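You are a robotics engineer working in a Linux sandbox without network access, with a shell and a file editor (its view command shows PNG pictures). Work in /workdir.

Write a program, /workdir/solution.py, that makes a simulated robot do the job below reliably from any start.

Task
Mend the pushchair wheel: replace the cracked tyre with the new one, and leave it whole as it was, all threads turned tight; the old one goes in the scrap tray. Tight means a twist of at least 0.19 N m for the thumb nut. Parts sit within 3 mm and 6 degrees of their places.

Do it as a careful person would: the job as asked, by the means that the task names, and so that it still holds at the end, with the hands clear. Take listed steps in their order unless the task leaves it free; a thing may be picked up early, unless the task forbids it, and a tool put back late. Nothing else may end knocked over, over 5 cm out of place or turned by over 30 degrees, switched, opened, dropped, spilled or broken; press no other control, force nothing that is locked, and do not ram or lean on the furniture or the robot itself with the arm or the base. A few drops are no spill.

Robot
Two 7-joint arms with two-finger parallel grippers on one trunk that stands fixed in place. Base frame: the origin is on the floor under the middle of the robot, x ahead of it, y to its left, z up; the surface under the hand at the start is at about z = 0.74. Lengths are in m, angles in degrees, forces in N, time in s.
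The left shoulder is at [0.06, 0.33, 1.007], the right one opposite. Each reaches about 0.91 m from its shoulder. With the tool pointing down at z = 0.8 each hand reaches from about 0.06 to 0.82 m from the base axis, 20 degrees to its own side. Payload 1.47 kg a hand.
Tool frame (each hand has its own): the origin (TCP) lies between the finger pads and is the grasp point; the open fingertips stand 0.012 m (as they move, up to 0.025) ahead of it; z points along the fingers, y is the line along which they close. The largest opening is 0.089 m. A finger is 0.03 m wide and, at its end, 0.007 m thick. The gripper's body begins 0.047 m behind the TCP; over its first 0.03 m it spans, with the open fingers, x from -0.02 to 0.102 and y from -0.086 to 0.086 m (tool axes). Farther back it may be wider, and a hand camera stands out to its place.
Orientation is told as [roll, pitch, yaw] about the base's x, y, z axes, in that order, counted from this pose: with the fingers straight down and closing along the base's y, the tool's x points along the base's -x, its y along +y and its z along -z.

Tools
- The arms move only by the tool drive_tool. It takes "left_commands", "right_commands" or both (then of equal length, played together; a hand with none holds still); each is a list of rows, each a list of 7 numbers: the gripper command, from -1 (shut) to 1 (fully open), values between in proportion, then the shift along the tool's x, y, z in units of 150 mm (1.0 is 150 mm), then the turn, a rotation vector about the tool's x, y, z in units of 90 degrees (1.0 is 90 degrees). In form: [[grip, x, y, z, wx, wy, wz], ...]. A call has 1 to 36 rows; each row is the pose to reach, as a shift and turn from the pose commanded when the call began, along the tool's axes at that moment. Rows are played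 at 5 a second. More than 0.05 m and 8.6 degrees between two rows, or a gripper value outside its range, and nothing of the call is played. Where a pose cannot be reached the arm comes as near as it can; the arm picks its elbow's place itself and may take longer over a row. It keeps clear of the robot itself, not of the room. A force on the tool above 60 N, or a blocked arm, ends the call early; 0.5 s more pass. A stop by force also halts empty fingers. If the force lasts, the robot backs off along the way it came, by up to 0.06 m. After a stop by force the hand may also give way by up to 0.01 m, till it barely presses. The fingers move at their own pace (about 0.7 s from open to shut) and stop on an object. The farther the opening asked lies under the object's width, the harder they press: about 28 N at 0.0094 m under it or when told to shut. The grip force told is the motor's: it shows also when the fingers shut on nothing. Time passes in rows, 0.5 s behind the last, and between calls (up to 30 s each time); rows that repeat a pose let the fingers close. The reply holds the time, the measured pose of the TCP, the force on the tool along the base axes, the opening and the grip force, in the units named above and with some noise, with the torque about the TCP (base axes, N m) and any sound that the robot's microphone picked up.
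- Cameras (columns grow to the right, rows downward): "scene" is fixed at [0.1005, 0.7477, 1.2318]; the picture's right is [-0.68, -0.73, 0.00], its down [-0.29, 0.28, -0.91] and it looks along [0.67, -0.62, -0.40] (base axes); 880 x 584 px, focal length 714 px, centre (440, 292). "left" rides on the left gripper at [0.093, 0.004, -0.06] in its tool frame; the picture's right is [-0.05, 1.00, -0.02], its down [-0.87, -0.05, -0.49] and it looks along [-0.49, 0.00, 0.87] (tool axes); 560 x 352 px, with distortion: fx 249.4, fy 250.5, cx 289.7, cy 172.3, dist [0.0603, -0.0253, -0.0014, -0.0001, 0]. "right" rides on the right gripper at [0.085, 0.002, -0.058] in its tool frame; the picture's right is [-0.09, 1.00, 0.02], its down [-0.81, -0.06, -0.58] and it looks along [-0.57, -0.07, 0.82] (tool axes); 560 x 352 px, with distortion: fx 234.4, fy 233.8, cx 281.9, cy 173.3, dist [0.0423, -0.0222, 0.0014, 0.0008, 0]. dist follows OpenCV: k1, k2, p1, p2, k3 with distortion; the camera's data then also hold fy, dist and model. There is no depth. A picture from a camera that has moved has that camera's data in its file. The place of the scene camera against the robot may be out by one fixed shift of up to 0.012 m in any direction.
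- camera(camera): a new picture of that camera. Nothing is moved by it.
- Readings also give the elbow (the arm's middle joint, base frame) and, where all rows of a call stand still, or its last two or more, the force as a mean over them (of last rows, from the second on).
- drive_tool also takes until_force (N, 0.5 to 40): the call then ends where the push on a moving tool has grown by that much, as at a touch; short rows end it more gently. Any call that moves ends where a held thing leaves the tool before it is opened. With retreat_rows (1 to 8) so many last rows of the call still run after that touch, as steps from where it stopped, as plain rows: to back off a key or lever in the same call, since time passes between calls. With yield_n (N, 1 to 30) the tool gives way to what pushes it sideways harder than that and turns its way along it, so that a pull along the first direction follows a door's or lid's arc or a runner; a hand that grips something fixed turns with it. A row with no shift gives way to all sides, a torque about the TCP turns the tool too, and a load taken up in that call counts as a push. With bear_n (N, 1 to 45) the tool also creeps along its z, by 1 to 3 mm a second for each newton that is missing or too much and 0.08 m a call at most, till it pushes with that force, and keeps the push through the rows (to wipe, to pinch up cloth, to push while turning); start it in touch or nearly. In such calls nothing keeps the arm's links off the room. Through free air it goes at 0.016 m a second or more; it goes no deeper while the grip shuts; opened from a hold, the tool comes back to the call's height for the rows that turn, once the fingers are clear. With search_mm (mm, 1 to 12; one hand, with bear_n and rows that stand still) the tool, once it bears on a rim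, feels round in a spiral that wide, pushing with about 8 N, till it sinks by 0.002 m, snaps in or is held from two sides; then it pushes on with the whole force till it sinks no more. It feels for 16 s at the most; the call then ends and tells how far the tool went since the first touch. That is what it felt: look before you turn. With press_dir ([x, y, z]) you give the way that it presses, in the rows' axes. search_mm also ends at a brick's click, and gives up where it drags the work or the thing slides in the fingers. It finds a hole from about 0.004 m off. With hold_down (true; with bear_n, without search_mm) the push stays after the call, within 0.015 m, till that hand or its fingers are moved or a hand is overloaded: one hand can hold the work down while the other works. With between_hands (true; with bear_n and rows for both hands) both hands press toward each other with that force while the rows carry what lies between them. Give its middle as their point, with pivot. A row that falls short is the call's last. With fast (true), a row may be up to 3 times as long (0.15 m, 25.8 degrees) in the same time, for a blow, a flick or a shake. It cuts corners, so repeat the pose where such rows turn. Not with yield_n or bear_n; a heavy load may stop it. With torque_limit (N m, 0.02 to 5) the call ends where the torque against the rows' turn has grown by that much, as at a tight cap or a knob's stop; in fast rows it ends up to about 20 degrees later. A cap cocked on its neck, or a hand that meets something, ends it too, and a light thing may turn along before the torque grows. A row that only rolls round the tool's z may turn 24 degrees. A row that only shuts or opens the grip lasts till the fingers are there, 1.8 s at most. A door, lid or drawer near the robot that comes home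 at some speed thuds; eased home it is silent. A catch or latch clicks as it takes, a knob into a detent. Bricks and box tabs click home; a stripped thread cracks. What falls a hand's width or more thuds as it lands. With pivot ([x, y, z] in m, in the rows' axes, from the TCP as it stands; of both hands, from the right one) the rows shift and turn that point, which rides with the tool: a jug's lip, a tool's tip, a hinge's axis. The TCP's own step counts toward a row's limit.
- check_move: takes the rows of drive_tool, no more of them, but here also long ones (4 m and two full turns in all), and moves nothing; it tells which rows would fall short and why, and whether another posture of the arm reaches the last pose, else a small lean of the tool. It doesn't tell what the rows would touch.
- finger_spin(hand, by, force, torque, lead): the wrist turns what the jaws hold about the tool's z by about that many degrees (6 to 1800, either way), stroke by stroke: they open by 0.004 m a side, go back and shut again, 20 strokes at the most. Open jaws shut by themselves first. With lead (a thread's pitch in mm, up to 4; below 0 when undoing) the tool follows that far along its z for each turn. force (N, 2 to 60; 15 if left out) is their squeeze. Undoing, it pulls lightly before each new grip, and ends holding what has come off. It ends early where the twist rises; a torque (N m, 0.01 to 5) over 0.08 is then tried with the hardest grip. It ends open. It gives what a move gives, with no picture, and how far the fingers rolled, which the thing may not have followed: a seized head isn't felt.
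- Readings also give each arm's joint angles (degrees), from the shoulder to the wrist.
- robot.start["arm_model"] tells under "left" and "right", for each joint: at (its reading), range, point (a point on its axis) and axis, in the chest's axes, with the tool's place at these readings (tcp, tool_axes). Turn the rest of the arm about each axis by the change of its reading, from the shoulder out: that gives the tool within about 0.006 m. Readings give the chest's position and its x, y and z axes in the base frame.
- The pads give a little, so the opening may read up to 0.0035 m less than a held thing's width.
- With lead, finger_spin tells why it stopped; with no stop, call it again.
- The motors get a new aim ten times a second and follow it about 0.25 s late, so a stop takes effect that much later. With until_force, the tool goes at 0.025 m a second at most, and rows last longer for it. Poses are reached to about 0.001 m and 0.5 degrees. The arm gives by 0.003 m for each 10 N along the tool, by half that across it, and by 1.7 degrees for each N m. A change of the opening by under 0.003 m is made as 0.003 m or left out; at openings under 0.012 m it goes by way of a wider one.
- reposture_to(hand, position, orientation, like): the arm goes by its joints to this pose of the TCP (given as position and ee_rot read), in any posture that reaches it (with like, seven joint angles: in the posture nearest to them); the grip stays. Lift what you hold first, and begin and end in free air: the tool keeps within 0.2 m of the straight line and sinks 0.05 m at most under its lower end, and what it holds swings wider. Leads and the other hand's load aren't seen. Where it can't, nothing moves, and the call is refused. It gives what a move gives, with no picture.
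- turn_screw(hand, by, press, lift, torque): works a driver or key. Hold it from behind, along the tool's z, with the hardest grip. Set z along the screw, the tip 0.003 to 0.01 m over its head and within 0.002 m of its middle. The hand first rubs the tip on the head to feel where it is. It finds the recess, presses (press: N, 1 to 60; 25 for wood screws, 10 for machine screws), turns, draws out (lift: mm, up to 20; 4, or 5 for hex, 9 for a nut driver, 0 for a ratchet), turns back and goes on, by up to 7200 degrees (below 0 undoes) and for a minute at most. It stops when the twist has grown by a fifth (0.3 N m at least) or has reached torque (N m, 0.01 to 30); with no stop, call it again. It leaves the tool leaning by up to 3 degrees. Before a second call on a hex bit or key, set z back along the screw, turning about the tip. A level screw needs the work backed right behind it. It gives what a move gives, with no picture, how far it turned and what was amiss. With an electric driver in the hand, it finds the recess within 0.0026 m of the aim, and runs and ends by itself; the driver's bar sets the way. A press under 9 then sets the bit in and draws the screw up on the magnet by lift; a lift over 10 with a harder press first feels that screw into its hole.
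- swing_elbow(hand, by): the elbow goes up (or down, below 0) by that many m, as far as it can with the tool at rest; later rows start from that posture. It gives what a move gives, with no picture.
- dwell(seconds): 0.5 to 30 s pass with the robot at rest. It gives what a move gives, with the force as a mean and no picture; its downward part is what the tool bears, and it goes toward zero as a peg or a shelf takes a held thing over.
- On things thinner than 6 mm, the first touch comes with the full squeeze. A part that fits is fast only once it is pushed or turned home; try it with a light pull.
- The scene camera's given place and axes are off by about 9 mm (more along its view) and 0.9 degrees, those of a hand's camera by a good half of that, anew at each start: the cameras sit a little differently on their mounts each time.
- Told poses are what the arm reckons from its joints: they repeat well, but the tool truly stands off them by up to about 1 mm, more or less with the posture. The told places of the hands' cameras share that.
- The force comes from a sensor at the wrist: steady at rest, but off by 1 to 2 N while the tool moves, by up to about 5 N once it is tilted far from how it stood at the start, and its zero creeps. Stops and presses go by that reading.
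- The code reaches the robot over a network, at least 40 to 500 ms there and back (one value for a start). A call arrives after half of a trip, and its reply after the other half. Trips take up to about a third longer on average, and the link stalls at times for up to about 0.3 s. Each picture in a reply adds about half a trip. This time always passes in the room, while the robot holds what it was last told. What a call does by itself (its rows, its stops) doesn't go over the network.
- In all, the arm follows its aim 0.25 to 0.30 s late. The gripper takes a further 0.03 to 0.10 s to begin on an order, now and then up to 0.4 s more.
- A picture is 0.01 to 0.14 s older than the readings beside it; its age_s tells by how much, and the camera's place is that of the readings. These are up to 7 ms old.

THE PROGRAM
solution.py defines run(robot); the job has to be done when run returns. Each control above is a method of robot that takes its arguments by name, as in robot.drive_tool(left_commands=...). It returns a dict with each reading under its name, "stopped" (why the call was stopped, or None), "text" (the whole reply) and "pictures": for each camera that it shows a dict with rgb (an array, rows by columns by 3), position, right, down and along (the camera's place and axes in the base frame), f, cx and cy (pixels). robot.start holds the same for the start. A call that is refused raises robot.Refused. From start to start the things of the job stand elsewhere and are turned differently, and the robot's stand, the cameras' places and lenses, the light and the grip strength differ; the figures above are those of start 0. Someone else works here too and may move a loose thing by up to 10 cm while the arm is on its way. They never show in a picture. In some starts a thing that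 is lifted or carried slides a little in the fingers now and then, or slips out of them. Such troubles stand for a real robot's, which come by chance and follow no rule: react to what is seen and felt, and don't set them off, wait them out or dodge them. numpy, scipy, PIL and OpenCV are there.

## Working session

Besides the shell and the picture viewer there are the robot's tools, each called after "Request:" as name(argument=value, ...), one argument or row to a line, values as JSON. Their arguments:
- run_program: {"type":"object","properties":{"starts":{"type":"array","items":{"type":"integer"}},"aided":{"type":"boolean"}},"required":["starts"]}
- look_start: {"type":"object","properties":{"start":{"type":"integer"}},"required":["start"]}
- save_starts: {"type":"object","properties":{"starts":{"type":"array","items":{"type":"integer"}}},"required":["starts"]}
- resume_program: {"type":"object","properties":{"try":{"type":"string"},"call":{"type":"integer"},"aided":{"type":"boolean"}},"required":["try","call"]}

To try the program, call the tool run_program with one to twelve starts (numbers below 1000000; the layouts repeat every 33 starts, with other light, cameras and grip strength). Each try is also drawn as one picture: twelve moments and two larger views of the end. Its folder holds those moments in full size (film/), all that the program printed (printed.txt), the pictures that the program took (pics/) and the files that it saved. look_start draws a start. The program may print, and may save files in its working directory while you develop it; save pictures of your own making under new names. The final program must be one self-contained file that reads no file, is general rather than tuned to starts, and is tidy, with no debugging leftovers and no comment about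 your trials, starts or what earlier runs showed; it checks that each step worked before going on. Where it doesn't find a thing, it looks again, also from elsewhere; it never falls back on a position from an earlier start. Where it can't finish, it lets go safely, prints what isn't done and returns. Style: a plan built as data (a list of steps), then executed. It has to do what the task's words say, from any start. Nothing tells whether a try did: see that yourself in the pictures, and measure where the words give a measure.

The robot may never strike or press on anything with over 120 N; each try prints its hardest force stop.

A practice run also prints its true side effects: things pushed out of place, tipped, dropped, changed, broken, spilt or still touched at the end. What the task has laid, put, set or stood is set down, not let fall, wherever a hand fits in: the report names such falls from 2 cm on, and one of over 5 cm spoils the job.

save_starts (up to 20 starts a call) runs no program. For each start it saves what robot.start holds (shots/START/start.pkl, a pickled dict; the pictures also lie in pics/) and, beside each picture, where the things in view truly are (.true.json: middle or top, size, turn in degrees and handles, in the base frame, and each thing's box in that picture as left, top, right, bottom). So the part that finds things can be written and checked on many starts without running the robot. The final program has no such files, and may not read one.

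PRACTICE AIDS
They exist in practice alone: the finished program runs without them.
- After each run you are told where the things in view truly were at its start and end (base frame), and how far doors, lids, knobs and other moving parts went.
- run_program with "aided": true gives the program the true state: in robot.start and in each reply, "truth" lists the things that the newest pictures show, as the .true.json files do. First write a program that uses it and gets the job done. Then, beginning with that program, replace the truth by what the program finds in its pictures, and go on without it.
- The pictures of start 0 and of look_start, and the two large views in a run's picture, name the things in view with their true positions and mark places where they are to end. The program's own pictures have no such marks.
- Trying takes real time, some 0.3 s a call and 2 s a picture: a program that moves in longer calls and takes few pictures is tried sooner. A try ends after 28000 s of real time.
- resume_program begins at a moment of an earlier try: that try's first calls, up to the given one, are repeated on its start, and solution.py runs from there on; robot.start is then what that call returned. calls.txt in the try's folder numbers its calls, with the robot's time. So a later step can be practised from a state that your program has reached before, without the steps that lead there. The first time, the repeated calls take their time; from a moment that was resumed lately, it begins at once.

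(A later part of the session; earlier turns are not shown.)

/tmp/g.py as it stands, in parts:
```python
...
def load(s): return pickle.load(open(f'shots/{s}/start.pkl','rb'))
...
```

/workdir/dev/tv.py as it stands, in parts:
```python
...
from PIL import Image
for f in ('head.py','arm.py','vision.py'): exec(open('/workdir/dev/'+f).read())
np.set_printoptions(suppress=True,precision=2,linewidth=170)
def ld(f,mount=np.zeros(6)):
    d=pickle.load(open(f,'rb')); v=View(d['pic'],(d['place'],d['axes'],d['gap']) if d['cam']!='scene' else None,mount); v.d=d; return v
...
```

View /tmp/m.png

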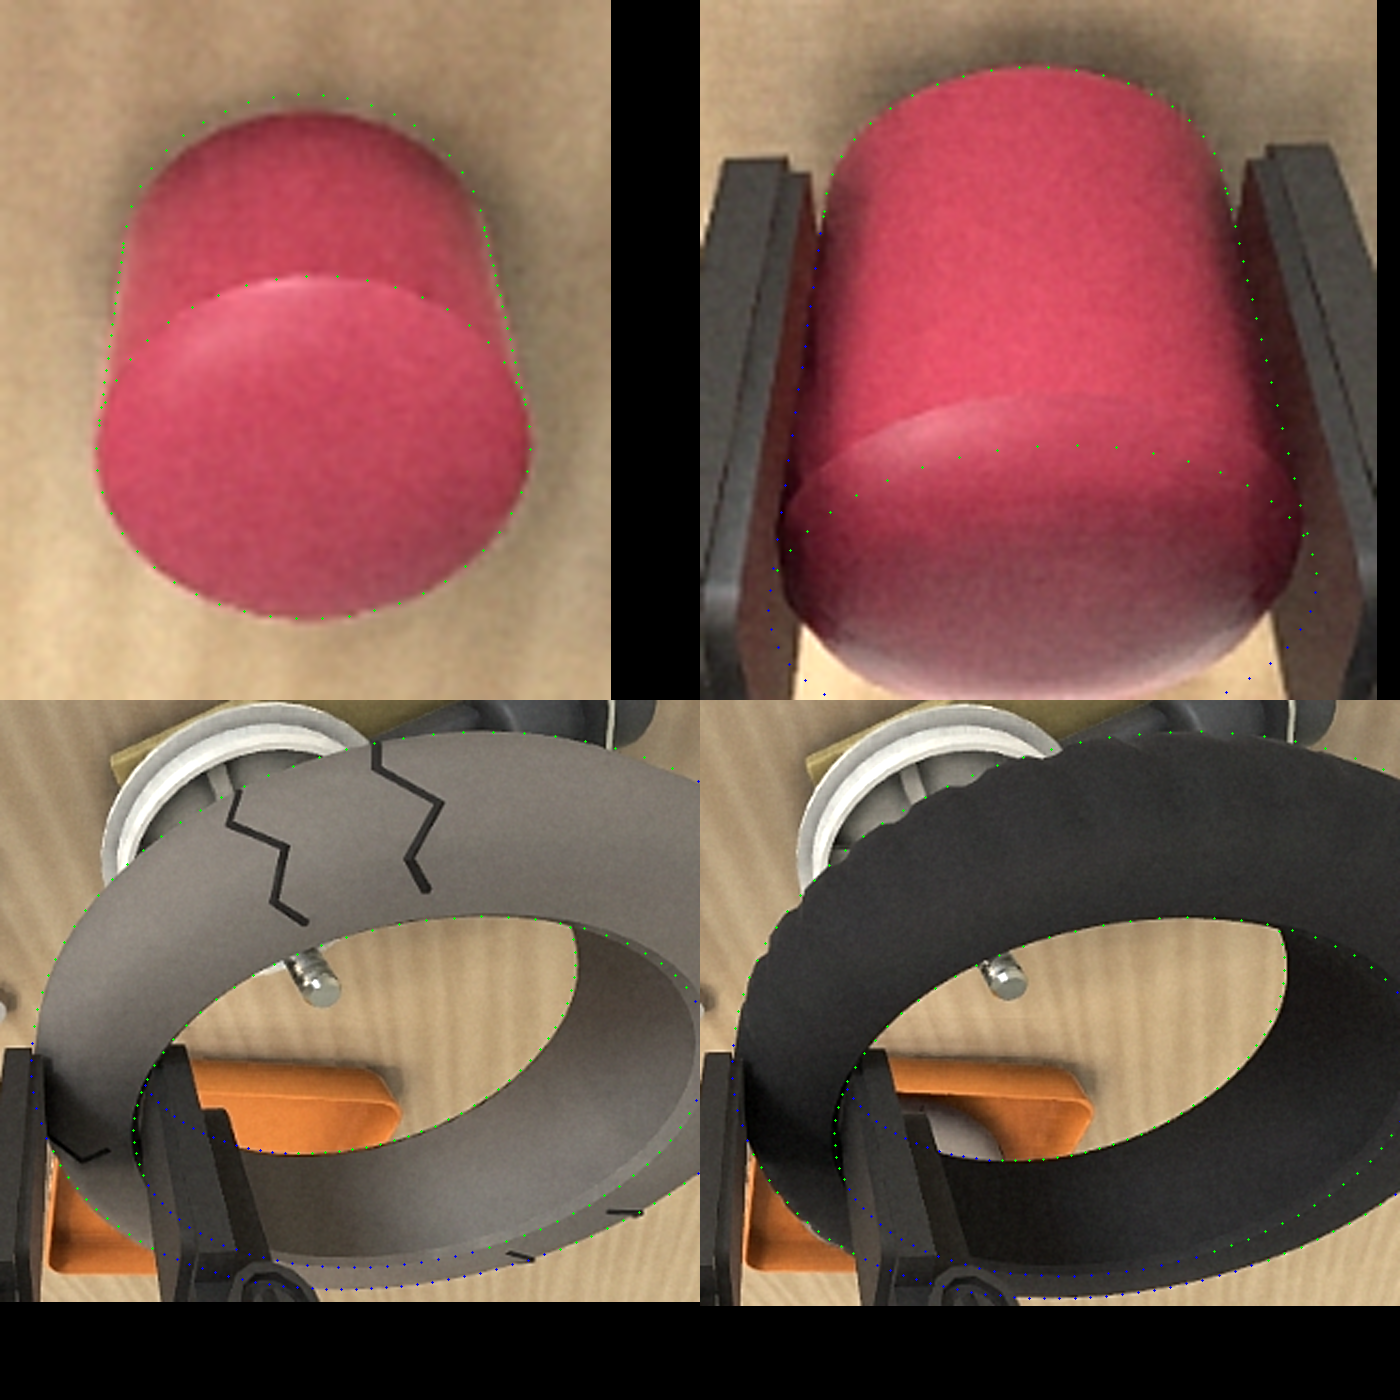

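```bash
cd /workdir/dev; cp arm.py arm_old.py; cp vision.py vision_old.py
cat > head.py <<'E'
"""Mends the pushchair wheel: strips it, swaps the tyre and builds it up again.

Lengths are in metres and angles in degrees, unless they are rotation vectors. A thing's "foot" is the
middle of its underside.
"""
from collections import namedtuple
from dataclasses import dataclass

import cv2
import numpy as np
from scipy.spatial.transform import Rotation

# ---------------------------------------------------------------- geometry

UP = np.array([0.0, 0.0, 1.0])
UPRIGHT = np.eye(3)
TOOL_DOWN = np.diag([-1.0, 1.0, -1.0])


class Trouble(Exception):
    """A step did not work out."""


def unit(vectors):
    return vectors / np.maximum(np.linalg.norm(vectors, axis=-1, keepdims=True), 1e-12)


def turned(rotation_vector):
    return Rotation.from_rotvec(rotation_vector).as_matrix()


def tool_axes(angles):
    return Rotation.from_euler("xyz", angles, degrees=True).as_matrix() @ TOOL_DOWN


def heading(degrees):
    return np.array([np.cos(np.radians(degrees)), np.sin(np.radians(degrees)), 0.0])


def bearing(vector):
    return float(np.degrees(np.arctan2(vector[1], vector[0])))


def wrap(angle, period=360.0):
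    return (angle + period / 2) % period - period / 2


def apart(a, b):
    """The level distance between places."""
    return np.linalg.norm(np.asarray(a)[..., :2] - np.asarray(b)[..., :2], axis=-1)


def at_height(place, z):
    return np.array([place[0], place[1], z])


def lean(axes):
    return float(np.degrees(np.arccos(np.clip(axes[2, 2], -1, 1))))


def level_grid(middle, reach, pitch):
    steps = np.arange(-round(reach / pitch), round(reach / pitch) + 1) * pitch
    return middle + np.stack(np.meshgrid(steps, steps, [0.0], indexing="ij"), -1).reshape(-1, 3)


def ring(radius, height, count, phase=0.0):
    angles = phase + np.linspace(0, 2 * np.pi, count, endpoint=False)
    return np.stack([radius * np.cos(angles), radius * np.sin(angles), np.full(count, height)], -1)


def ray_radii(points, eye, bottom, top):
    """How near to and how far from the z axis the lines of sight run between two heights."""
    ray = eye - points
    rise = np.where(np.abs(ray[:, 2]) < 1e-9, 1e-9, ray[:, 2])
    a, b = (bottom - points[:, 2]) / rise, (top - points[:, 2]) / rise
    enter, leave = np.clip(np.minimum(a, b), 0, 1), np.clip(np.maximum(a, b), 0, 1)
    nearest = -(points[:, :2] * ray[:, :2]).sum(-1) / np.maximum((ray[:, :2] ** 2).sum(-1), 1e-12)
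    radii = [np.linalg.norm(points[:, :2] + t[:, None] * ray[:, :2], axis=-1)
             for t in (np.clip(nearest, enter, leave), enter, leave)]
    crosses = leave - enter > 1e-4
    return np.where(crosses, radii[0], np.inf), np.where(crosses, np.maximum(radii[1], radii[2]), 0.0)

E
cat > arm.py <<'E'

# ---------------------------------------------------------------- arms

FULL_GAP = 0.089
SHOULDERS = {"left": np.array([0.06, 0.33, 1.007]), "right": np.array([0.06, -0.33, 1.007])}
FEELING_OPTIONS = {"until_force", "bear_n", "torque_limit"}


def tip_length(gap):
    """How far the fingertips stand ahead of the TCP at this opening."""
    return float(np.interp(gap, [0, 0.02, 0.03, 0.045, 0.06, 0.089],
                           [0.0248, 0.0257, 0.0253, 0.0241, 0.0217, 0.0128]))


def hand_underside(gap):
    """Points on the fingertips, the knuckles, the gripper's body and its camera, in the tool's axes."""
    fingers = [(x, side * (gap / 2 + outer), z) for x in (-0.016, 0, 0.016) for side in (-1, 1)
               for outer, z in ((0, 0.025), (0.012, 0.025), (0.03, -0.015), (0.045, -0.015))]
    body = [(x, y, -0.045) for x in np.linspace(-0.025, 0.06, 5) for y in np.linspace(-0.086, 0.086, 9)]
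    camera = [(x, y, -0.04) for x in (0.08, 0.1, 0.12) for y in np.linspace(-0.04, 0.04, 5)]
    return np.array(fingers + body + camera)


class Arm:
    """One arm, moved to poses in the base frame: a place and [roll, pitch, yaw], the yaw unwrapped."""

    def __init__(self, robot, side, readings):
        self.robot, self.side, self.readings = robot, side, readings
        self.shoulder = SHOULDERS[side]
        self.grip = 1.0
        self.mount = np.zeros(6)
        self.sounds = []
        self.resync()

    def read(self, name):
        return np.array(self.readings[f"{self.side}_{name}"], float)

    @property
    def place(self):
        return self.read("position")

    @property
    def axes(self):
        return tool_axes(self.read("ee_rot"))

    @property
    def gap(self):
        return float(self.read("finger_gap"))

    @property
    def yaw(self):
        return float(self.aim_angles[2])

    def azimuth(self, place):
        return bearing(place - self.shoulder)

    def spare_reach(self, places, z):
        """How much farther out than these places the hand could go at this height, pointing down."""
        wrist_rise = z + 0.247 - self.shoulder[2]
        return 0.076 + np.sqrt(max(0.649 ** 2 - wrist_rise ** 2, 0.0)) - apart(places, self.shoulder)

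    def resync(self):
        """Takes the measured pose for the commanded one; the last joint tells which turn the yaw is in."""
        self.aim, self.aim_angles, self.arrivals = self.place, self.read("ee_rot"), 0
        wrist = self.read("joint angles")[6] * (1 if self.side == "left" else -1)
        guess = self.azimuth(self.aim) + wrist - 180
        self.aim_angles[2] = guess + wrap(self.aim_angles[2] - guess)

    def call(self, control, **arguments):
        reply = getattr(self.robot, control)(**arguments)
        self.readings.update(reply)
        self.sounds += [line for line in reply["text"].splitlines() if line.startswith("heard")]
        return reply

    def play(self, poses, **options):
        """Plays (place, angles) rows. Returns why they were stopped, which only rows that feel may be."""
        axes = tool_axes(self.aim_angles)
        rows = []
        for place, angles in poses:
            turn = Rotation.from_matrix(axes.T @ tool_axes(angles)).as_rotvec(degrees=True)
            rows.append([float(v) for v in (self.grip, *(axes.T @ (place - self.aim) / 0.15), *(turn / 90))])
        stopped = self.call("drive_tool", **{f"{self.side}_commands": rows}, **options)["stopped"]
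        feeling, way = FEELING_OPTIONS & set(options), np.linalg.norm(poses[-1][0] - self.aim)
        self.aim, self.aim_angles = poses[-1]
        miss = self.place - self.aim
        if stopped or "bear_n" in options or np.linalg.norm(miss) > 0.015:
            self.resync()
            if not feeling:
                raise Trouble(f"the {self.side} arm fell short: {stopped or 'out of reach'}")
        elif way > 0.005 and not feeling:
            # Rows count from the commanded pose, which a stop loses: the mean miss since then restores it.
            self.arrivals += 1
            self.aim = self.aim + miss / self.arrivals
            self.aim_angles = self.aim_angles + wrap(self.read("ee_rot") - self.aim_angles) / self.arrivals
        return stopped

    def move(self, *places, angles=None, gap=None, step=0.04, rest=0, **options):
        """Goes along straight lines through the places, turning on the longest level stretch."""
        if gap is not None:
            self.grip = float(np.clip(2 * gap / FULL_GAP - 1, -1, 1))
        corners = [self.aim] + [np.array(place, float) for place in places or [self.aim]]
        legs = list(zip(corners, corners[1:]))
        turning = int(np.argmax([apart(a, b) + 1e-6 * k for k, (a, b) in enumerate(legs)]))
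        poses, now = [], self.aim_angles
        for k, (a, b) in enumerate(legs):
            turn = np.array(angles, float) - now if k == turning and angles is not None else np.zeros(3)
            count = int(max(1, np.ceil(np.linalg.norm(b - a) / step), np.ceil(np.abs(turn).sum() / 8)))
            poses += [(a + (b - a) * i / count, now + turn * i / count) for i in range(1, count + 1)]
            poses += [poses[-1]] * (rest if k == len(legs) - 1 else 1)
            now = now + turn
        while poses:
            count = 1
            while count < min(36, len(poses)) and np.abs(poses[count][1] - self.aim_angles).sum() < 170:
                count += 1
            stopped = self.play(poses[:count], **options)
            if stopped:
                return stopped
            poses = poses[count:]
        return None

    def feel_down(self, lowest, force=3.0, step=0.002):
        """Sinks straight onto a place. Returns whether something was touched on the way."""
        over = at_height(lowest, max(self.aim[2], lowest[2]))
        return bool(self.move(over, lowest, step=step, until_force=force))

    def spin(self, **options):
        """Turns what lies between the jaws, stroke by stroke. Returns why that ended, if it ended early."""
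        stopped = self.call("finger_spin", hand=self.side, **options)["stopped"]
        self.resync()
        self.grip = -1.0 if self.read("finger_force") > 5 else 2 * self.gap / FULL_GAP - 1
        return stopped or ""

E
cat > vision.py <<'E'

# ---------------------------------------------------------------- seeing

Sighting = namedtuple("Sighting", "share foot axes")
UNSEEN = Sighting(0.0, None, None)


def sample(image, pixels, border=cv2.BORDER_REPLICATE):
    flat = np.clip(pixels, -9, 2000).astype(np.float32).reshape(-1, 2)
    grid = np.resize(flat, (len(flat) // 1000 + 1, 1000, 2))
    values = cv2.remap(image, grid, None, cv2.INTER_LINEAR, borderMode=border)
    return values.reshape(-1, *image.shape[2:])[:len(flat)].reshape(pixels.shape[:-1] + image.shape[2:])


class View:
    """A picture with its camera and, for a hand's camera, the pose and the opening of that hand."""

    def __init__(self, picture, hand=None, mount=np.zeros(6)):
        self.picture, self.hand, self.tyre_in_hand = picture, hand, None
        self.rgb = np.asarray(picture["rgb"], np.float32)
        red, green, blue = np.moveaxis(cv2.GaussianBlur(self.rgb, (0, 0), 0.7), -1, 0)
        self.channels = np.dstack([(red + green + blue) / 3, 0.9 * (red - green), 0.9 * ((red + green) / 2 - blue)])
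        across, down = (cv2.Sobel(self.channels, cv2.CV_32F, *order, scale=1 / 8) for order in ((1, 0), (0, 1)))
        tensor = np.dstack([(across ** 2 - down ** 2).sum(-1), (2 * across * down).sum(-1)])
        tensor = cv2.GaussianBlur(tensor, (0, 0), 0.8)
        self.edge_directions = tensor / (np.linalg.norm(tensor, axis=-1, keepdims=True) + 4.0)
        u, _, v = np.linalg.svd(np.array([picture["right"], picture["down"], picture["along"]], float))
        self.told_axes = u @ v
        self.remount(mount)

    def remount(self, mount):
        """Corrects the told camera by a shift and a turn in its own axes."""
        self.position = np.asarray(self.picture["position"], float) + self.told_axes.T @ mount[:3]
        self.axes = turned(mount[3:]) @ self.told_axes

    def project(self, points):
        local = (points - self.position) @ self.axes.T
        depth = np.maximum(local[..., 2], 1e-3)
        x, y = local[..., 0] / depth, local[..., 1] / depth
        if "dist" in self.picture:
            k1, k2, p1, p2 = self.picture["dist"][:4]
            r2 = np.minimum(x * x + y * y, 2.5)
            radial = 1 + k1 * r2 + k2 * r2 * r2
            x, y = (x * radial + 2 * p1 * x * y + p2 * (r2 + 2 * x * x),
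                    y * radial + p1 * (r2 + 2 * y * y) + 2 * p2 * x * y)
        f = self.picture["f"]
        return np.stack([f * x + self.picture["cx"], self.picture.get("fy", f) * y + self.picture["cy"]], -1) - 0.5

    def shows(self, points):
        """Which points lie in the picture, and behind neither the fingers nor a tyre that they hold."""
        pixels = self.project(points)
        height, width = self.rgb.shape[:2]
        seen = ((pixels >= 3) & (pixels <= [width - 4, height - 4])).all(-1)
        if self.hand:
            place, axes, gap = self.hand
            start, eye = (points - place) @ axes, (self.position - place) @ axes
            inverse = 1 / (eye - start + 1e-12)
            for side in (-1, 1):
                for wide, inner, outer, short in ((0.0165, -0.0003, 0.010, -0.001), (0.0165, -0.0003, 0.018, 0.008),
                                                  (0.019, -0.012, 0.045, 0.042)):
                    a = (np.array([-wide, side * (gap / 2 + inner), -0.06]) - start) * inverse
                    b = (np.array([wide, side * (gap / 2 + outer), tip_length(gap) - short]) - start) * inverse
                    enter, leave = np.minimum(a, b).max(-1), np.maximum(a, b).min(-1)
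                    seen &= ~((leave > enter) & (leave > 0) & (enter < 1))
        if self.tyre_in_hand:
            foot, axes = self.tyre_in_hand
            near, far = ray_radii((points - foot) @ axes, (self.position - foot) @ axes, 0, 0.03)
            seen &= (near > 0.072) | (far < 0.048)
        return seen

    def coloured(self, hue=(-180, 180), saturation=(0, 1), value=(0, 1)):
        """A mask of the pixels whose colour lies in these ranges."""
        h, s, v = np.moveaxis(cv2.cvtColor(cv2.GaussianBlur(self.rgb, (0, 0), 1) / 255, cv2.COLOR_RGB2HSV), -1, 0)
        inside = [(low <= x) & (x <= high) for x, (low, high) in ((wrap(h), hue), (s, saturation), (v, value))]
        return np.all(inside, axis=0).astype(np.float32)

    def find_edges(self, pixels, normals, span):
        """Per pixel: the offset along its normal of the strongest colour edge nearby, and its strength."""
        offsets = np.arange(-span - 1.0, span + 1.01, 0.5)
        along = normals @ [[0, 1], [-1, 0]]
        lines = pixels[:, None] + offsets[None, :, None] * normals[:, None]
        profile = sum(sample(self.channels, lines + k * along[:, None]) for k in (-1, 0, 1)) / 3
        slope = np.linalg.norm(profile[:, 2:] - profile[:, :-2], axis=-1)
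        offsets, middle, before, after = offsets[2:-2], slope[:, 1:-1], slope[:, :-2], slope[:, 2:]
        peaks = (middle >= before) & (middle > after)
        rows, best = np.arange(len(pixels)), np.argmax(peaks * middle * np.exp(-0.7 * (offsets / span) ** 2), 1)
        a, b, c = before[rows, best], middle[rows, best], after[rows, best]
        fine = 0.25 * (a - c) / np.minimum(a - 2 * b + c, -1e-6)
        return offsets[best] + np.clip(fine, -0.25, 0.25), b * peaks[rows, best]


class Round:
    """A turned shape in its own axes, with its foot at the origin.

    face and circles are (radius, height): where its colour shows, and its edges. drums, which hide what
    lies behind them, and the bore are (radius, bottom, top). tread is (ring radius, tube radius, height).
    """

    def __init__(self, face, circles, drums=(), bore=None, tread=None):
        self.face, self.circles, self.drums, self.bore, self.tread = ring(*face, 8), circles, drums, bore, tread

    def contour(self, eye):
        """Points and tangents of the edges that an eye at this place sees."""
        points, tangents = [], []
        facing = np.arctan2(eye[1], eye[0])
        for radius, height in self.circles:
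            out = ring(1.0, 0.0, int(24 + 1200 * radius), facing)
            points.append(radius * out + height * UP)
            tangents.append(np.cross(UP, out))
        for radius, bottom, top in self.drums:
            spread = np.arccos(min(1.0, radius / max(np.hypot(eye[0], eye[1]), 1e-9)))
            heights = np.arange(bottom + 0.002, top - 0.001, 0.002)
            if spread > 0.8 and (radius, bottom) in self.circles:
                for angle in (facing - spread, facing + spread):
                    points.append(radius * heading(np.degrees(angle)) + heights[:, None] * UP)
                    tangents.append(np.tile(UP, (len(heights), 1)))
        inner = sum(map(len, points))
        if self.tread:
            radius, tube, height = self.tread
            out = ring(1.0, 0.0, 110)
            sight = eye - radius * out - height * UP
            across, upward = (sight * out).sum(-1), sight[:, 2]
            graze = np.arctan2(upward, across) - np.arccos(np.minimum(1.0, tube / np.hypot(across, upward)))
            points.append((radius + tube * np.cos(graze))[:, None] * out + (height + tube * np.sin(graze))[:, None] * UP)
            tangents.append(np.gradient(points[-1], axis=0))
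        points, tangents = np.vstack(points), np.vstack(tangents)
        seen = np.ones(len(points), bool)
        for radius, bottom, top in self.drums:
            seen &= ray_radii(points, eye, bottom, top)[0] > radius - 0.0002
        if self.bore:
            seen[:inner] &= ray_radii(points[:inner], eye, *self.bore[1:])[1] < self.bore[0] + 0.0002
        return points[seen], unit(tangents[seen])


class Square:
    """The top edge of a square tray with round corners."""

    def __init__(self, half, corner, height):
        straight = np.linspace(corner - half, half - corner, 30)
        angles = np.linspace(0, np.pi / 2, 7)[1:-1]
        quarter = np.vstack([np.stack([half + 0 * straight, straight], -1),
                             half - corner + corner * np.stack([np.cos(angles), np.sin(angles)], -1)])
        flat = np.vstack([quarter @ np.linalg.matrix_power([[0, 1], [-1, 0]], k) for k in range(4)])
        self.points = np.column_stack([flat, np.full(len(flat), height)])
        self.tangents = unit(np.roll(self.points, -1, 0) - np.roll(self.points, 1, 0))
        self.face = ring(0.85 * half, height / 2, 12)

    def contour(self, eye):
        return self.points, self.tangents


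def match_contours(views, shape, pose_of, slack, spans=(5, 3, 2, 1.5), mount_of=None):
    """Fits numbers, which pose_of turns into a foot and axes, so that the shape's contour meets the edges.

    slack tells how far each number may stray from nought. Returns the numbers and the share of the
    contour that lies on an edge.
    """
    slack = np.array(slack, float)
    numbers, share = np.zeros(len(slack)), 0.0

    def posed(values):
        for view in views if mount_of else ():
            view.remount(mount_of(values))
        return pose_of(values)

    def misses(values):
        foot, axes = posed(values)
        return np.concatenate([(view.project(foot + points @ axes.T) * normals).sum(-1) - targets
                               for view, points, normals, targets, _ in marks])

    for span in spans:
        foot, axes = posed(numbers)
        marks = []
        for view in views:
            points, tangents = shape.contour((view.position - foot) @ axes)
            seen = view.shows(foot + points @ axes.T)
            if seen.sum() < max(15, 0.3 * len(seen)):
                return numbers, 0.0
            points, tangents = points[seen], tangents[seen]
            pixels = view.project(foot + points @ axes.T)
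            normals = unit(view.project(foot + (points + 1e-4 * tangents) @ axes.T) - pixels) @ [[0, 1], [-1, 0]]
            offsets, strength = view.find_edges(pixels, normals, span)
            marks.append((view, points, normals, (pixels * normals).sum(-1) + offsets, strength))
        strength = np.concatenate([mark[4] for mark in marks])
        for _ in range(3):
            miss = misses(numbers)
            slopes = np.stack([(misses(numbers + step) - miss) / 1e-5 for step in 1e-5 * np.eye(len(slack))], -1)
            weights = np.clip(strength / 8 - 0.15, 0, 1) / (1 + (miss / (0.4 * span)) ** 2) ** 2
            numbers = numbers - np.linalg.solve(slopes.T @ (weights[:, None] * slopes) + np.diag(slack ** -2),
                                                slopes.T @ (weights * miss) + numbers / slack ** 2)
        share = float(np.mean((np.abs(misses(numbers)) < 0.9) & (strength > 2.5)))
    return numbers, share


def fit_pose(view, shape, foot, axes, slack, frame=UPRIGHT):
    """Refines a pose; slack holds three shifts and three turns (radians) along the frame's axes."""
    def pose_of(numbers):
        return foot + frame @ numbers[:3], turned(frame @ numbers[3:]) @ axes

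    numbers, share = match_contours([view], shape, pose_of, np.maximum(slack, 1e-5))
    return Sighting(share, *pose_of(numbers))


def search(view, shape, colour, feet, slack, attitudes=(UPRIGHT,), frame=UPRIGHT):
    """Tries the shape at all these feet where its colour shows, and refines the likeliest poses."""
    mask = view.coloured(**colour)
    feet = feet[sum(sample(mask, view.project(feet + point), cv2.BORDER_CONSTANT) for point in shape.face) > 4.2]
    tiles = np.floor(feet / 0.05) @ [1, 1e2, 1e4]
    likely = []
    for tile in (feet[tiles == number] for number in np.unique(tiles)):
        for axes in attitudes:
            points, tangents = (v @ axes.T for v in shape.contour((view.position - tile.mean(0)) @ axes))
            ends = [view.project(tile.mean(0) + points + length * tangents) for length in (0, 1e-4)]
            x, y = unit(ends[1] - ends[0]).T
            edges = sample(view.edge_directions, view.project(tile[:, None] + points), cv2.BORDER_CONSTANT)
            scores = (edges * np.stack([y * y - x * x, -2 * x * y], -1)).sum(-1).mean(-1)
            likely.append(Sighting(scores.max(), tile[scores.argmax()], axes))
    likely.sort(key=lambda sighting: -sighting.share)
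    return best_of(fit_pose(view, shape, foot, axes, slack, frame) for score, foot, axes in likely[:4] if score > 0.12)


def best_of(sightings):
    return max(sightings, key=lambda sighting: sighting.share, default=UNSEEN)


def spoke_angle(view, foot):
    """The bearing of the outer rim's six spokes, from the edges that run out from its middle."""
    points = foot + np.concatenate([ring(radius, 0.020, 240) for radius in np.arange(0.024, 0.044, 0.002)])
    light = sample(view.channels[..., 0].copy(), view.project(points)).reshape(-1, 240)
    edges = np.minimum(np.abs(np.roll(light, 1, 1) - np.roll(light, -1, 1)), 12).ravel()
    seen = view.shows(points) & (ray_radii(points - foot, view.position - foot, 0.018, 0.034)[0] > 0.016)
    wave = np.exp(6j * np.arctan2(*(points - foot)[seen, 1::-1].T))
    return float(np.degrees(np.angle((edges[seen] - edges[seen].mean()) @ wave)) / 6)

E
cat > things.py <<'E'

# ---------------------------------------------------------------- the things

RED = dict(hue=(-28, 24), saturation=(0.45, 1), value=(0.1, 1))
ORANGE = dict(hue=(5, 42), saturation=(0.5, 1), value=(0.2, 1))
BRASS = dict(hue=(20, 70), saturation=(0.4, 1))
GREY = dict(saturation=(0, 0.42), value=(0.12, 1))
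BLACK = dict(value=(0, 0.32))


@dataclass(frozen=True, eq=False)
class Part:
    name: str
    shape: Round
    colour: dict
    radius: float
    height: float
    seat: float  # of its foot over the table, on the finished wheel
    width: float  # between the fingers that hold it
    opening: float  # of the fingers that go round it
    depth: float  # of its foot under the TCP
    offset: float = 0.0  # of its axis beside the TCP: a tyre is taken by its wall


def bush(radius, height):
    return Round(((radius + 0.0053) / 2, height), [(radius, 0), (radius, height), (0.0053, height)],
                 drums=[(radius, 0, height)])


CAP_SHAPE = Round((0.012, 0.034), [(0.02, 0), (0.02, 0.031)], drums=[(0.02, 0, 0.031)])
RIM_SHAPE = Round((0.035, 0.018), [(0.055, 0.018), (0.0135, 0.032), (0.0053, 0.032)], drums=[(0.0135, 0.018, 0.032)])
TYRE_SHAPE = Round((0.061, 0.028), [(0.05, 0), (0.05, 0.03)], bore=(0.05, 0, 0.03), tread=(0.057, 0.015, 0.015))
WHEEL_SHAPE = Round((0.012, 0.129), [(0.055, 0.078), (0.02, 0.095), (0.02, 0.126)],
                    drums=[(0.02, 0.095, 0.126), (0.055, 0.06, 0.078)], tread=(0.057, 0.015, 0.059))
FLANGE_SHAPE = Round((0.035, 0.078), [(0.055, 0.078)], drums=[(0.022, 0.092, 0.132)])
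TRAY_SHAPE = Square(0.1, 0.018, 0.028)

CAP = Part("hub cap", CAP_SHAPE, RED, 0.02, 0.036, seat=0.095, width=0.0395, opening=0.06, depth=0.028)
NUT = Part("thumb nut", bush(0.0145, 0.014), BRASS, 0.015, 0.014, seat=0.102, width=0.0285, opening=0.045, depth=0.027)
SPACER = Part("spacer", bush(0.011, 0.01), GREY, 0.011, 0.01, seat=0.092, width=0.0215, opening=0.04, depth=0.0275)
RIM = Part("outer rim", RIM_SHAPE, GREY, 0.055, 0.032, seat=0.06, width=0.027, opening=0.042, depth=0.0485)
OLD_TYRE, NEW_TYRE = (
    Part(name, TYRE_SHAPE, colour, 0.072, 0.03, seat=0.044, width=0.0215, opening=0.04, depth=0.0475, offset=0.061)
    for name, colour in (("cracked tyre", GREY), ("new tyre", BLACK)))

AXLE_TOP = 0.124
THREAD_LENGTH = 0.009
THREAD_PITCH_MM = 1.5
TRAY_FLOOR = 0.004

E
sed -i "s/for f in ('head.py','arm.py','vision.py')/for f in ('head.py','arm.py','vision.py','things.py')/" tv.py
cat > t6.py <<'E'
exec(open('/workdir/dev/tv.py').read())
import time
PT={'hub cap':CAP,'thumb nut':NUT,'axle spacer':SPACER,'outer rim':RIM,'new tyre':NEW_TYRE,'cracked tyre':OLD_TYRE}
for run in ('009_start6','009_start21'):
    cal=np.load(f'/tmp/{run}.npy')
    for f in sorted(glob.glob(f'/workdir/runs/{run}/v*.pkl')):
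        if not any(k in f for k in ('parked','pick','newtyre','newon','tray_full','done')): continue
        v=ld(f,cal[3:]); line=f.split('/')[-1][:-4].ljust(16); z0=v.d['z0']
        for n,p in PT.items():
            t=v.d['truth'].get(n)
            if not t or t['foot_top_z'][0]>z0+0.008: continue
            c=np.array([*t['centre'][:2],t['foot_top_z'][0]])
            vis=v.shows(c+ring(p.radius,p.height,12)).mean()
            s=search(v,p.shape,p.colour,level_grid(c,0.13,0.002),[.005,.005,.0005,0,0,0])
            line+=' |%s v%.1f %.2f'%(n[-3:],vis,s.share)+('@%.1f'%(1000*apart(s.foot,c)) if s.share else '')
            if p is RIM and s.share>0.5: line+=' sp%.1f'%wrap(spoke_angle(v,s.foot)-t['yaw'],60)
        print(line)
    for tag in ('stack_rim','stack_cer','stack_cap'):
        v=ld(glob.glob(f'/workdir/runs/{run}/*{tag}.pkl')[0],cal[3:]); print(wrap(spoke_angle(v,cal[:3]+0.06*UP)-v.d['truth']['outer rim']['yaw'],60))
    v=ld(glob.glob(f'/workdir/runs/{run}/*_tray.pkl')[0],cal[3:]); T=v.d['truth']; c=np.array([*T['scrap']['top'][:2],z0])
    v.tyre_in_hand=(np.array(T['cracked tyre']['centre'])-0.015*UP,UPRIGHT)
    s=search(v,TRAY_SHAPE,ORANGE,level_grid(c,0.13,0.004),[.01,.01,.001,0,0,.1],[turned(np.radians(a)*UP) for a in range(0,90,5)]); print('tray',s.share,s.share and (s.foot-c)*1000)
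E
python3 t6.py
```

```text
v011_parked_cap  |cap v1.0 0.97@1.4 |yre v0.0 0.00
v015_parked_nut  |cap v1.0 0.99@1.6 |nut v1.0 1.00@1.2 |yre v0.3 0.00
v019_parked_cer  |cap v0.7 1.00@0.5 |nut v0.0 0.00 |cer v1.0 0.94@0.6 |yre v0.0 0.00
v023_parked_rim  |cap v0.8 0.98@2.0 |nut v1.0 0.99@1.5 |cer v0.7 1.00@1.9 |rim v1.0 0.96@0.2 sp-0.5 |yre v0.1 0.00
v028_tray_full   |cap v0.0 0.00 |nut v0.0 0.00 |cer v0.3 0.30@160.9 |rim v0.0 0.00 |yre v0.0 0.00 |yre v1.0 0.80@0.3
v029_newtyre     |cap v0.0 0.00 |nut v0.8 1.00@0.6 |cer v0.4 0.47@133.4 |rim v0.8 0.92@0.4 sp-0.6 |yre v1.0 0.81@0.9 |yre v0.0 0.00
v033_newon       |cap v1.0 0.99@0.7 |nut v1.0 0.93@0.7 |cer v1.0 0.92@0.8 |rim v0.5 0.91@0.4 sp2.2 |yre v0.3 0.81@1.1
v034_pick_rim    |cap v0.0 0.00 |nut v1.0 0.99@1.5 |cer v0.4 0.41@126.0 |rim v1.0 0.82@0.6 sp-0.2 |yre v0.0 0.00
v037_done_rim    |cap v1.0 0.96@0.3 |nut v0.0 0.00 |cer v1.0 0.97@0.2 |rim v0.0 0.21@134.2 |yre v0.6 0.82@1.9
v038_pick_cer    |cap v0.7 1.00@0.5 |nut v0.0 0.32@108.1 |cer v1.0 0.91@0.7 |rim v0.0 0.00 |yre v0.2 0.43@38.3
v041_done_cer    |cap v1.0 0.97@0.4 |nut v0.0 0.00 |rim v0.0 0.20@134.3 |yre v0.5 0.79@1.8
v042_pick_nut    |cap v0.2 0.26@30.6 |nut v1.0 0.95@0.9 |rim v0.5 0.67@0.1 sp-0.0 |yre v0.0 0.00
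v045_done_nut    |cap v1.0 0.97@0.3 |rim v0.0 0.20@134.3 |yre v0.6 0.81@1.7
v046_pick_cap    |cap v1.0 0.97@1.2 |rim v0.2 0.12@118.5 |yre v0.0 0.00
v049_done_cap    |rim v0.0 0.00 |yre v0.5 0.71@1.7
-0.4614137816790844
-0.37838847305081913
-0.2084508431370864
tray 0.8947368421052632 [-0.21 -0.2  -0.25]
v011_parked_cap  |cap v1.0 0.91@0.3 |yre v0.7 0.94@1.3
v015_parked_nut  |cap v1.0 0.91@0.5 |nut v1.0 0.92@0.4 |yre v0.6 0.79@1.7
v019_parked_cer  |cap v1.0 0.95@0.6 |nut v1.0 0.97@0.7 |cer v1.0 0.97@0.8 |yre v0.7 0.84@0.3
v023_parked_rim  |cap v1.0 0.84@0.9 |nut v1.0 0.88@1.1 |cer v0.2 0.90@0.3 |rim v1.0 0.95@0.5 sp-0.5 |yre v0.2 0.91@2.4
v028_tray_full   |cap v1.0 0.82@0.6 |nut v1.0 0.92@0.5 |cer v0.3 0.39@17.1 |rim v0.3 0.00 |yre v0.2 0.00 |yre v1.0 0.76@0.4
v029_newtyre     |cap v0.0 0.09@122.6 |nut v0.0 0.00 |cer v0.0 0.20@143.4 |rim v0.0 0.00 |yre v1.0 0.69@1.0 |yre v0.0 0.00
v033_newon       |cap v1.0 0.98@0.7 |nut v0.0 0.00 |cer v1.0 0.86@0.8 |rim v0.0 0.00 |yre v0.0 0.00
v034_pick_rim    |cap v1.0 0.80@1.0 |nut v0.4 0.94@1.2 |cer v0.0 0.24@127.3 |rim v0.9 0.90@0.7 sp-0.6 |yre v0.0 0.00
v037_done_rim    |cap v0.0 0.06@124.0 |nut v0.0 0.00 |cer v0.0 0.00 |yre v0.0 0.00
v038_pick_cer    |cap v1.0 0.95@1.2 |nut v0.0 0.34@148.9 |cer v1.0 0.89@1.1 |yre v0.0 0.00
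v041_done_cer    |cap v0.0 0.15@62.6 |nut v0.0 0.00 |cer v1.0 0.88@0.4 |yre v0.0 0.00
v042_pick_nut    |cap v0.6 0.89@1.2 |nut v1.0 0.88@0.7 |cer v0.0 0.00 |yre v0.0 0.00
v045_done_nut    |cap v0.0 0.13@63.0 |cer v1.0 0.87@0.4 |yre v0.0 0.00
v046_pick_cap    |cap v1.0 0.93@0.7 |cer v1.0 0.87@0.9 |yre v0.0 0.00
v049_done_cap    |cer v1.0 0.93@0.4 |yre v0.0 0.00
-0.7642596786157299
-0.7482823583437437
-2.1586062982819954
tray 1.0 [ 0.03  0.01 -0.85]
```

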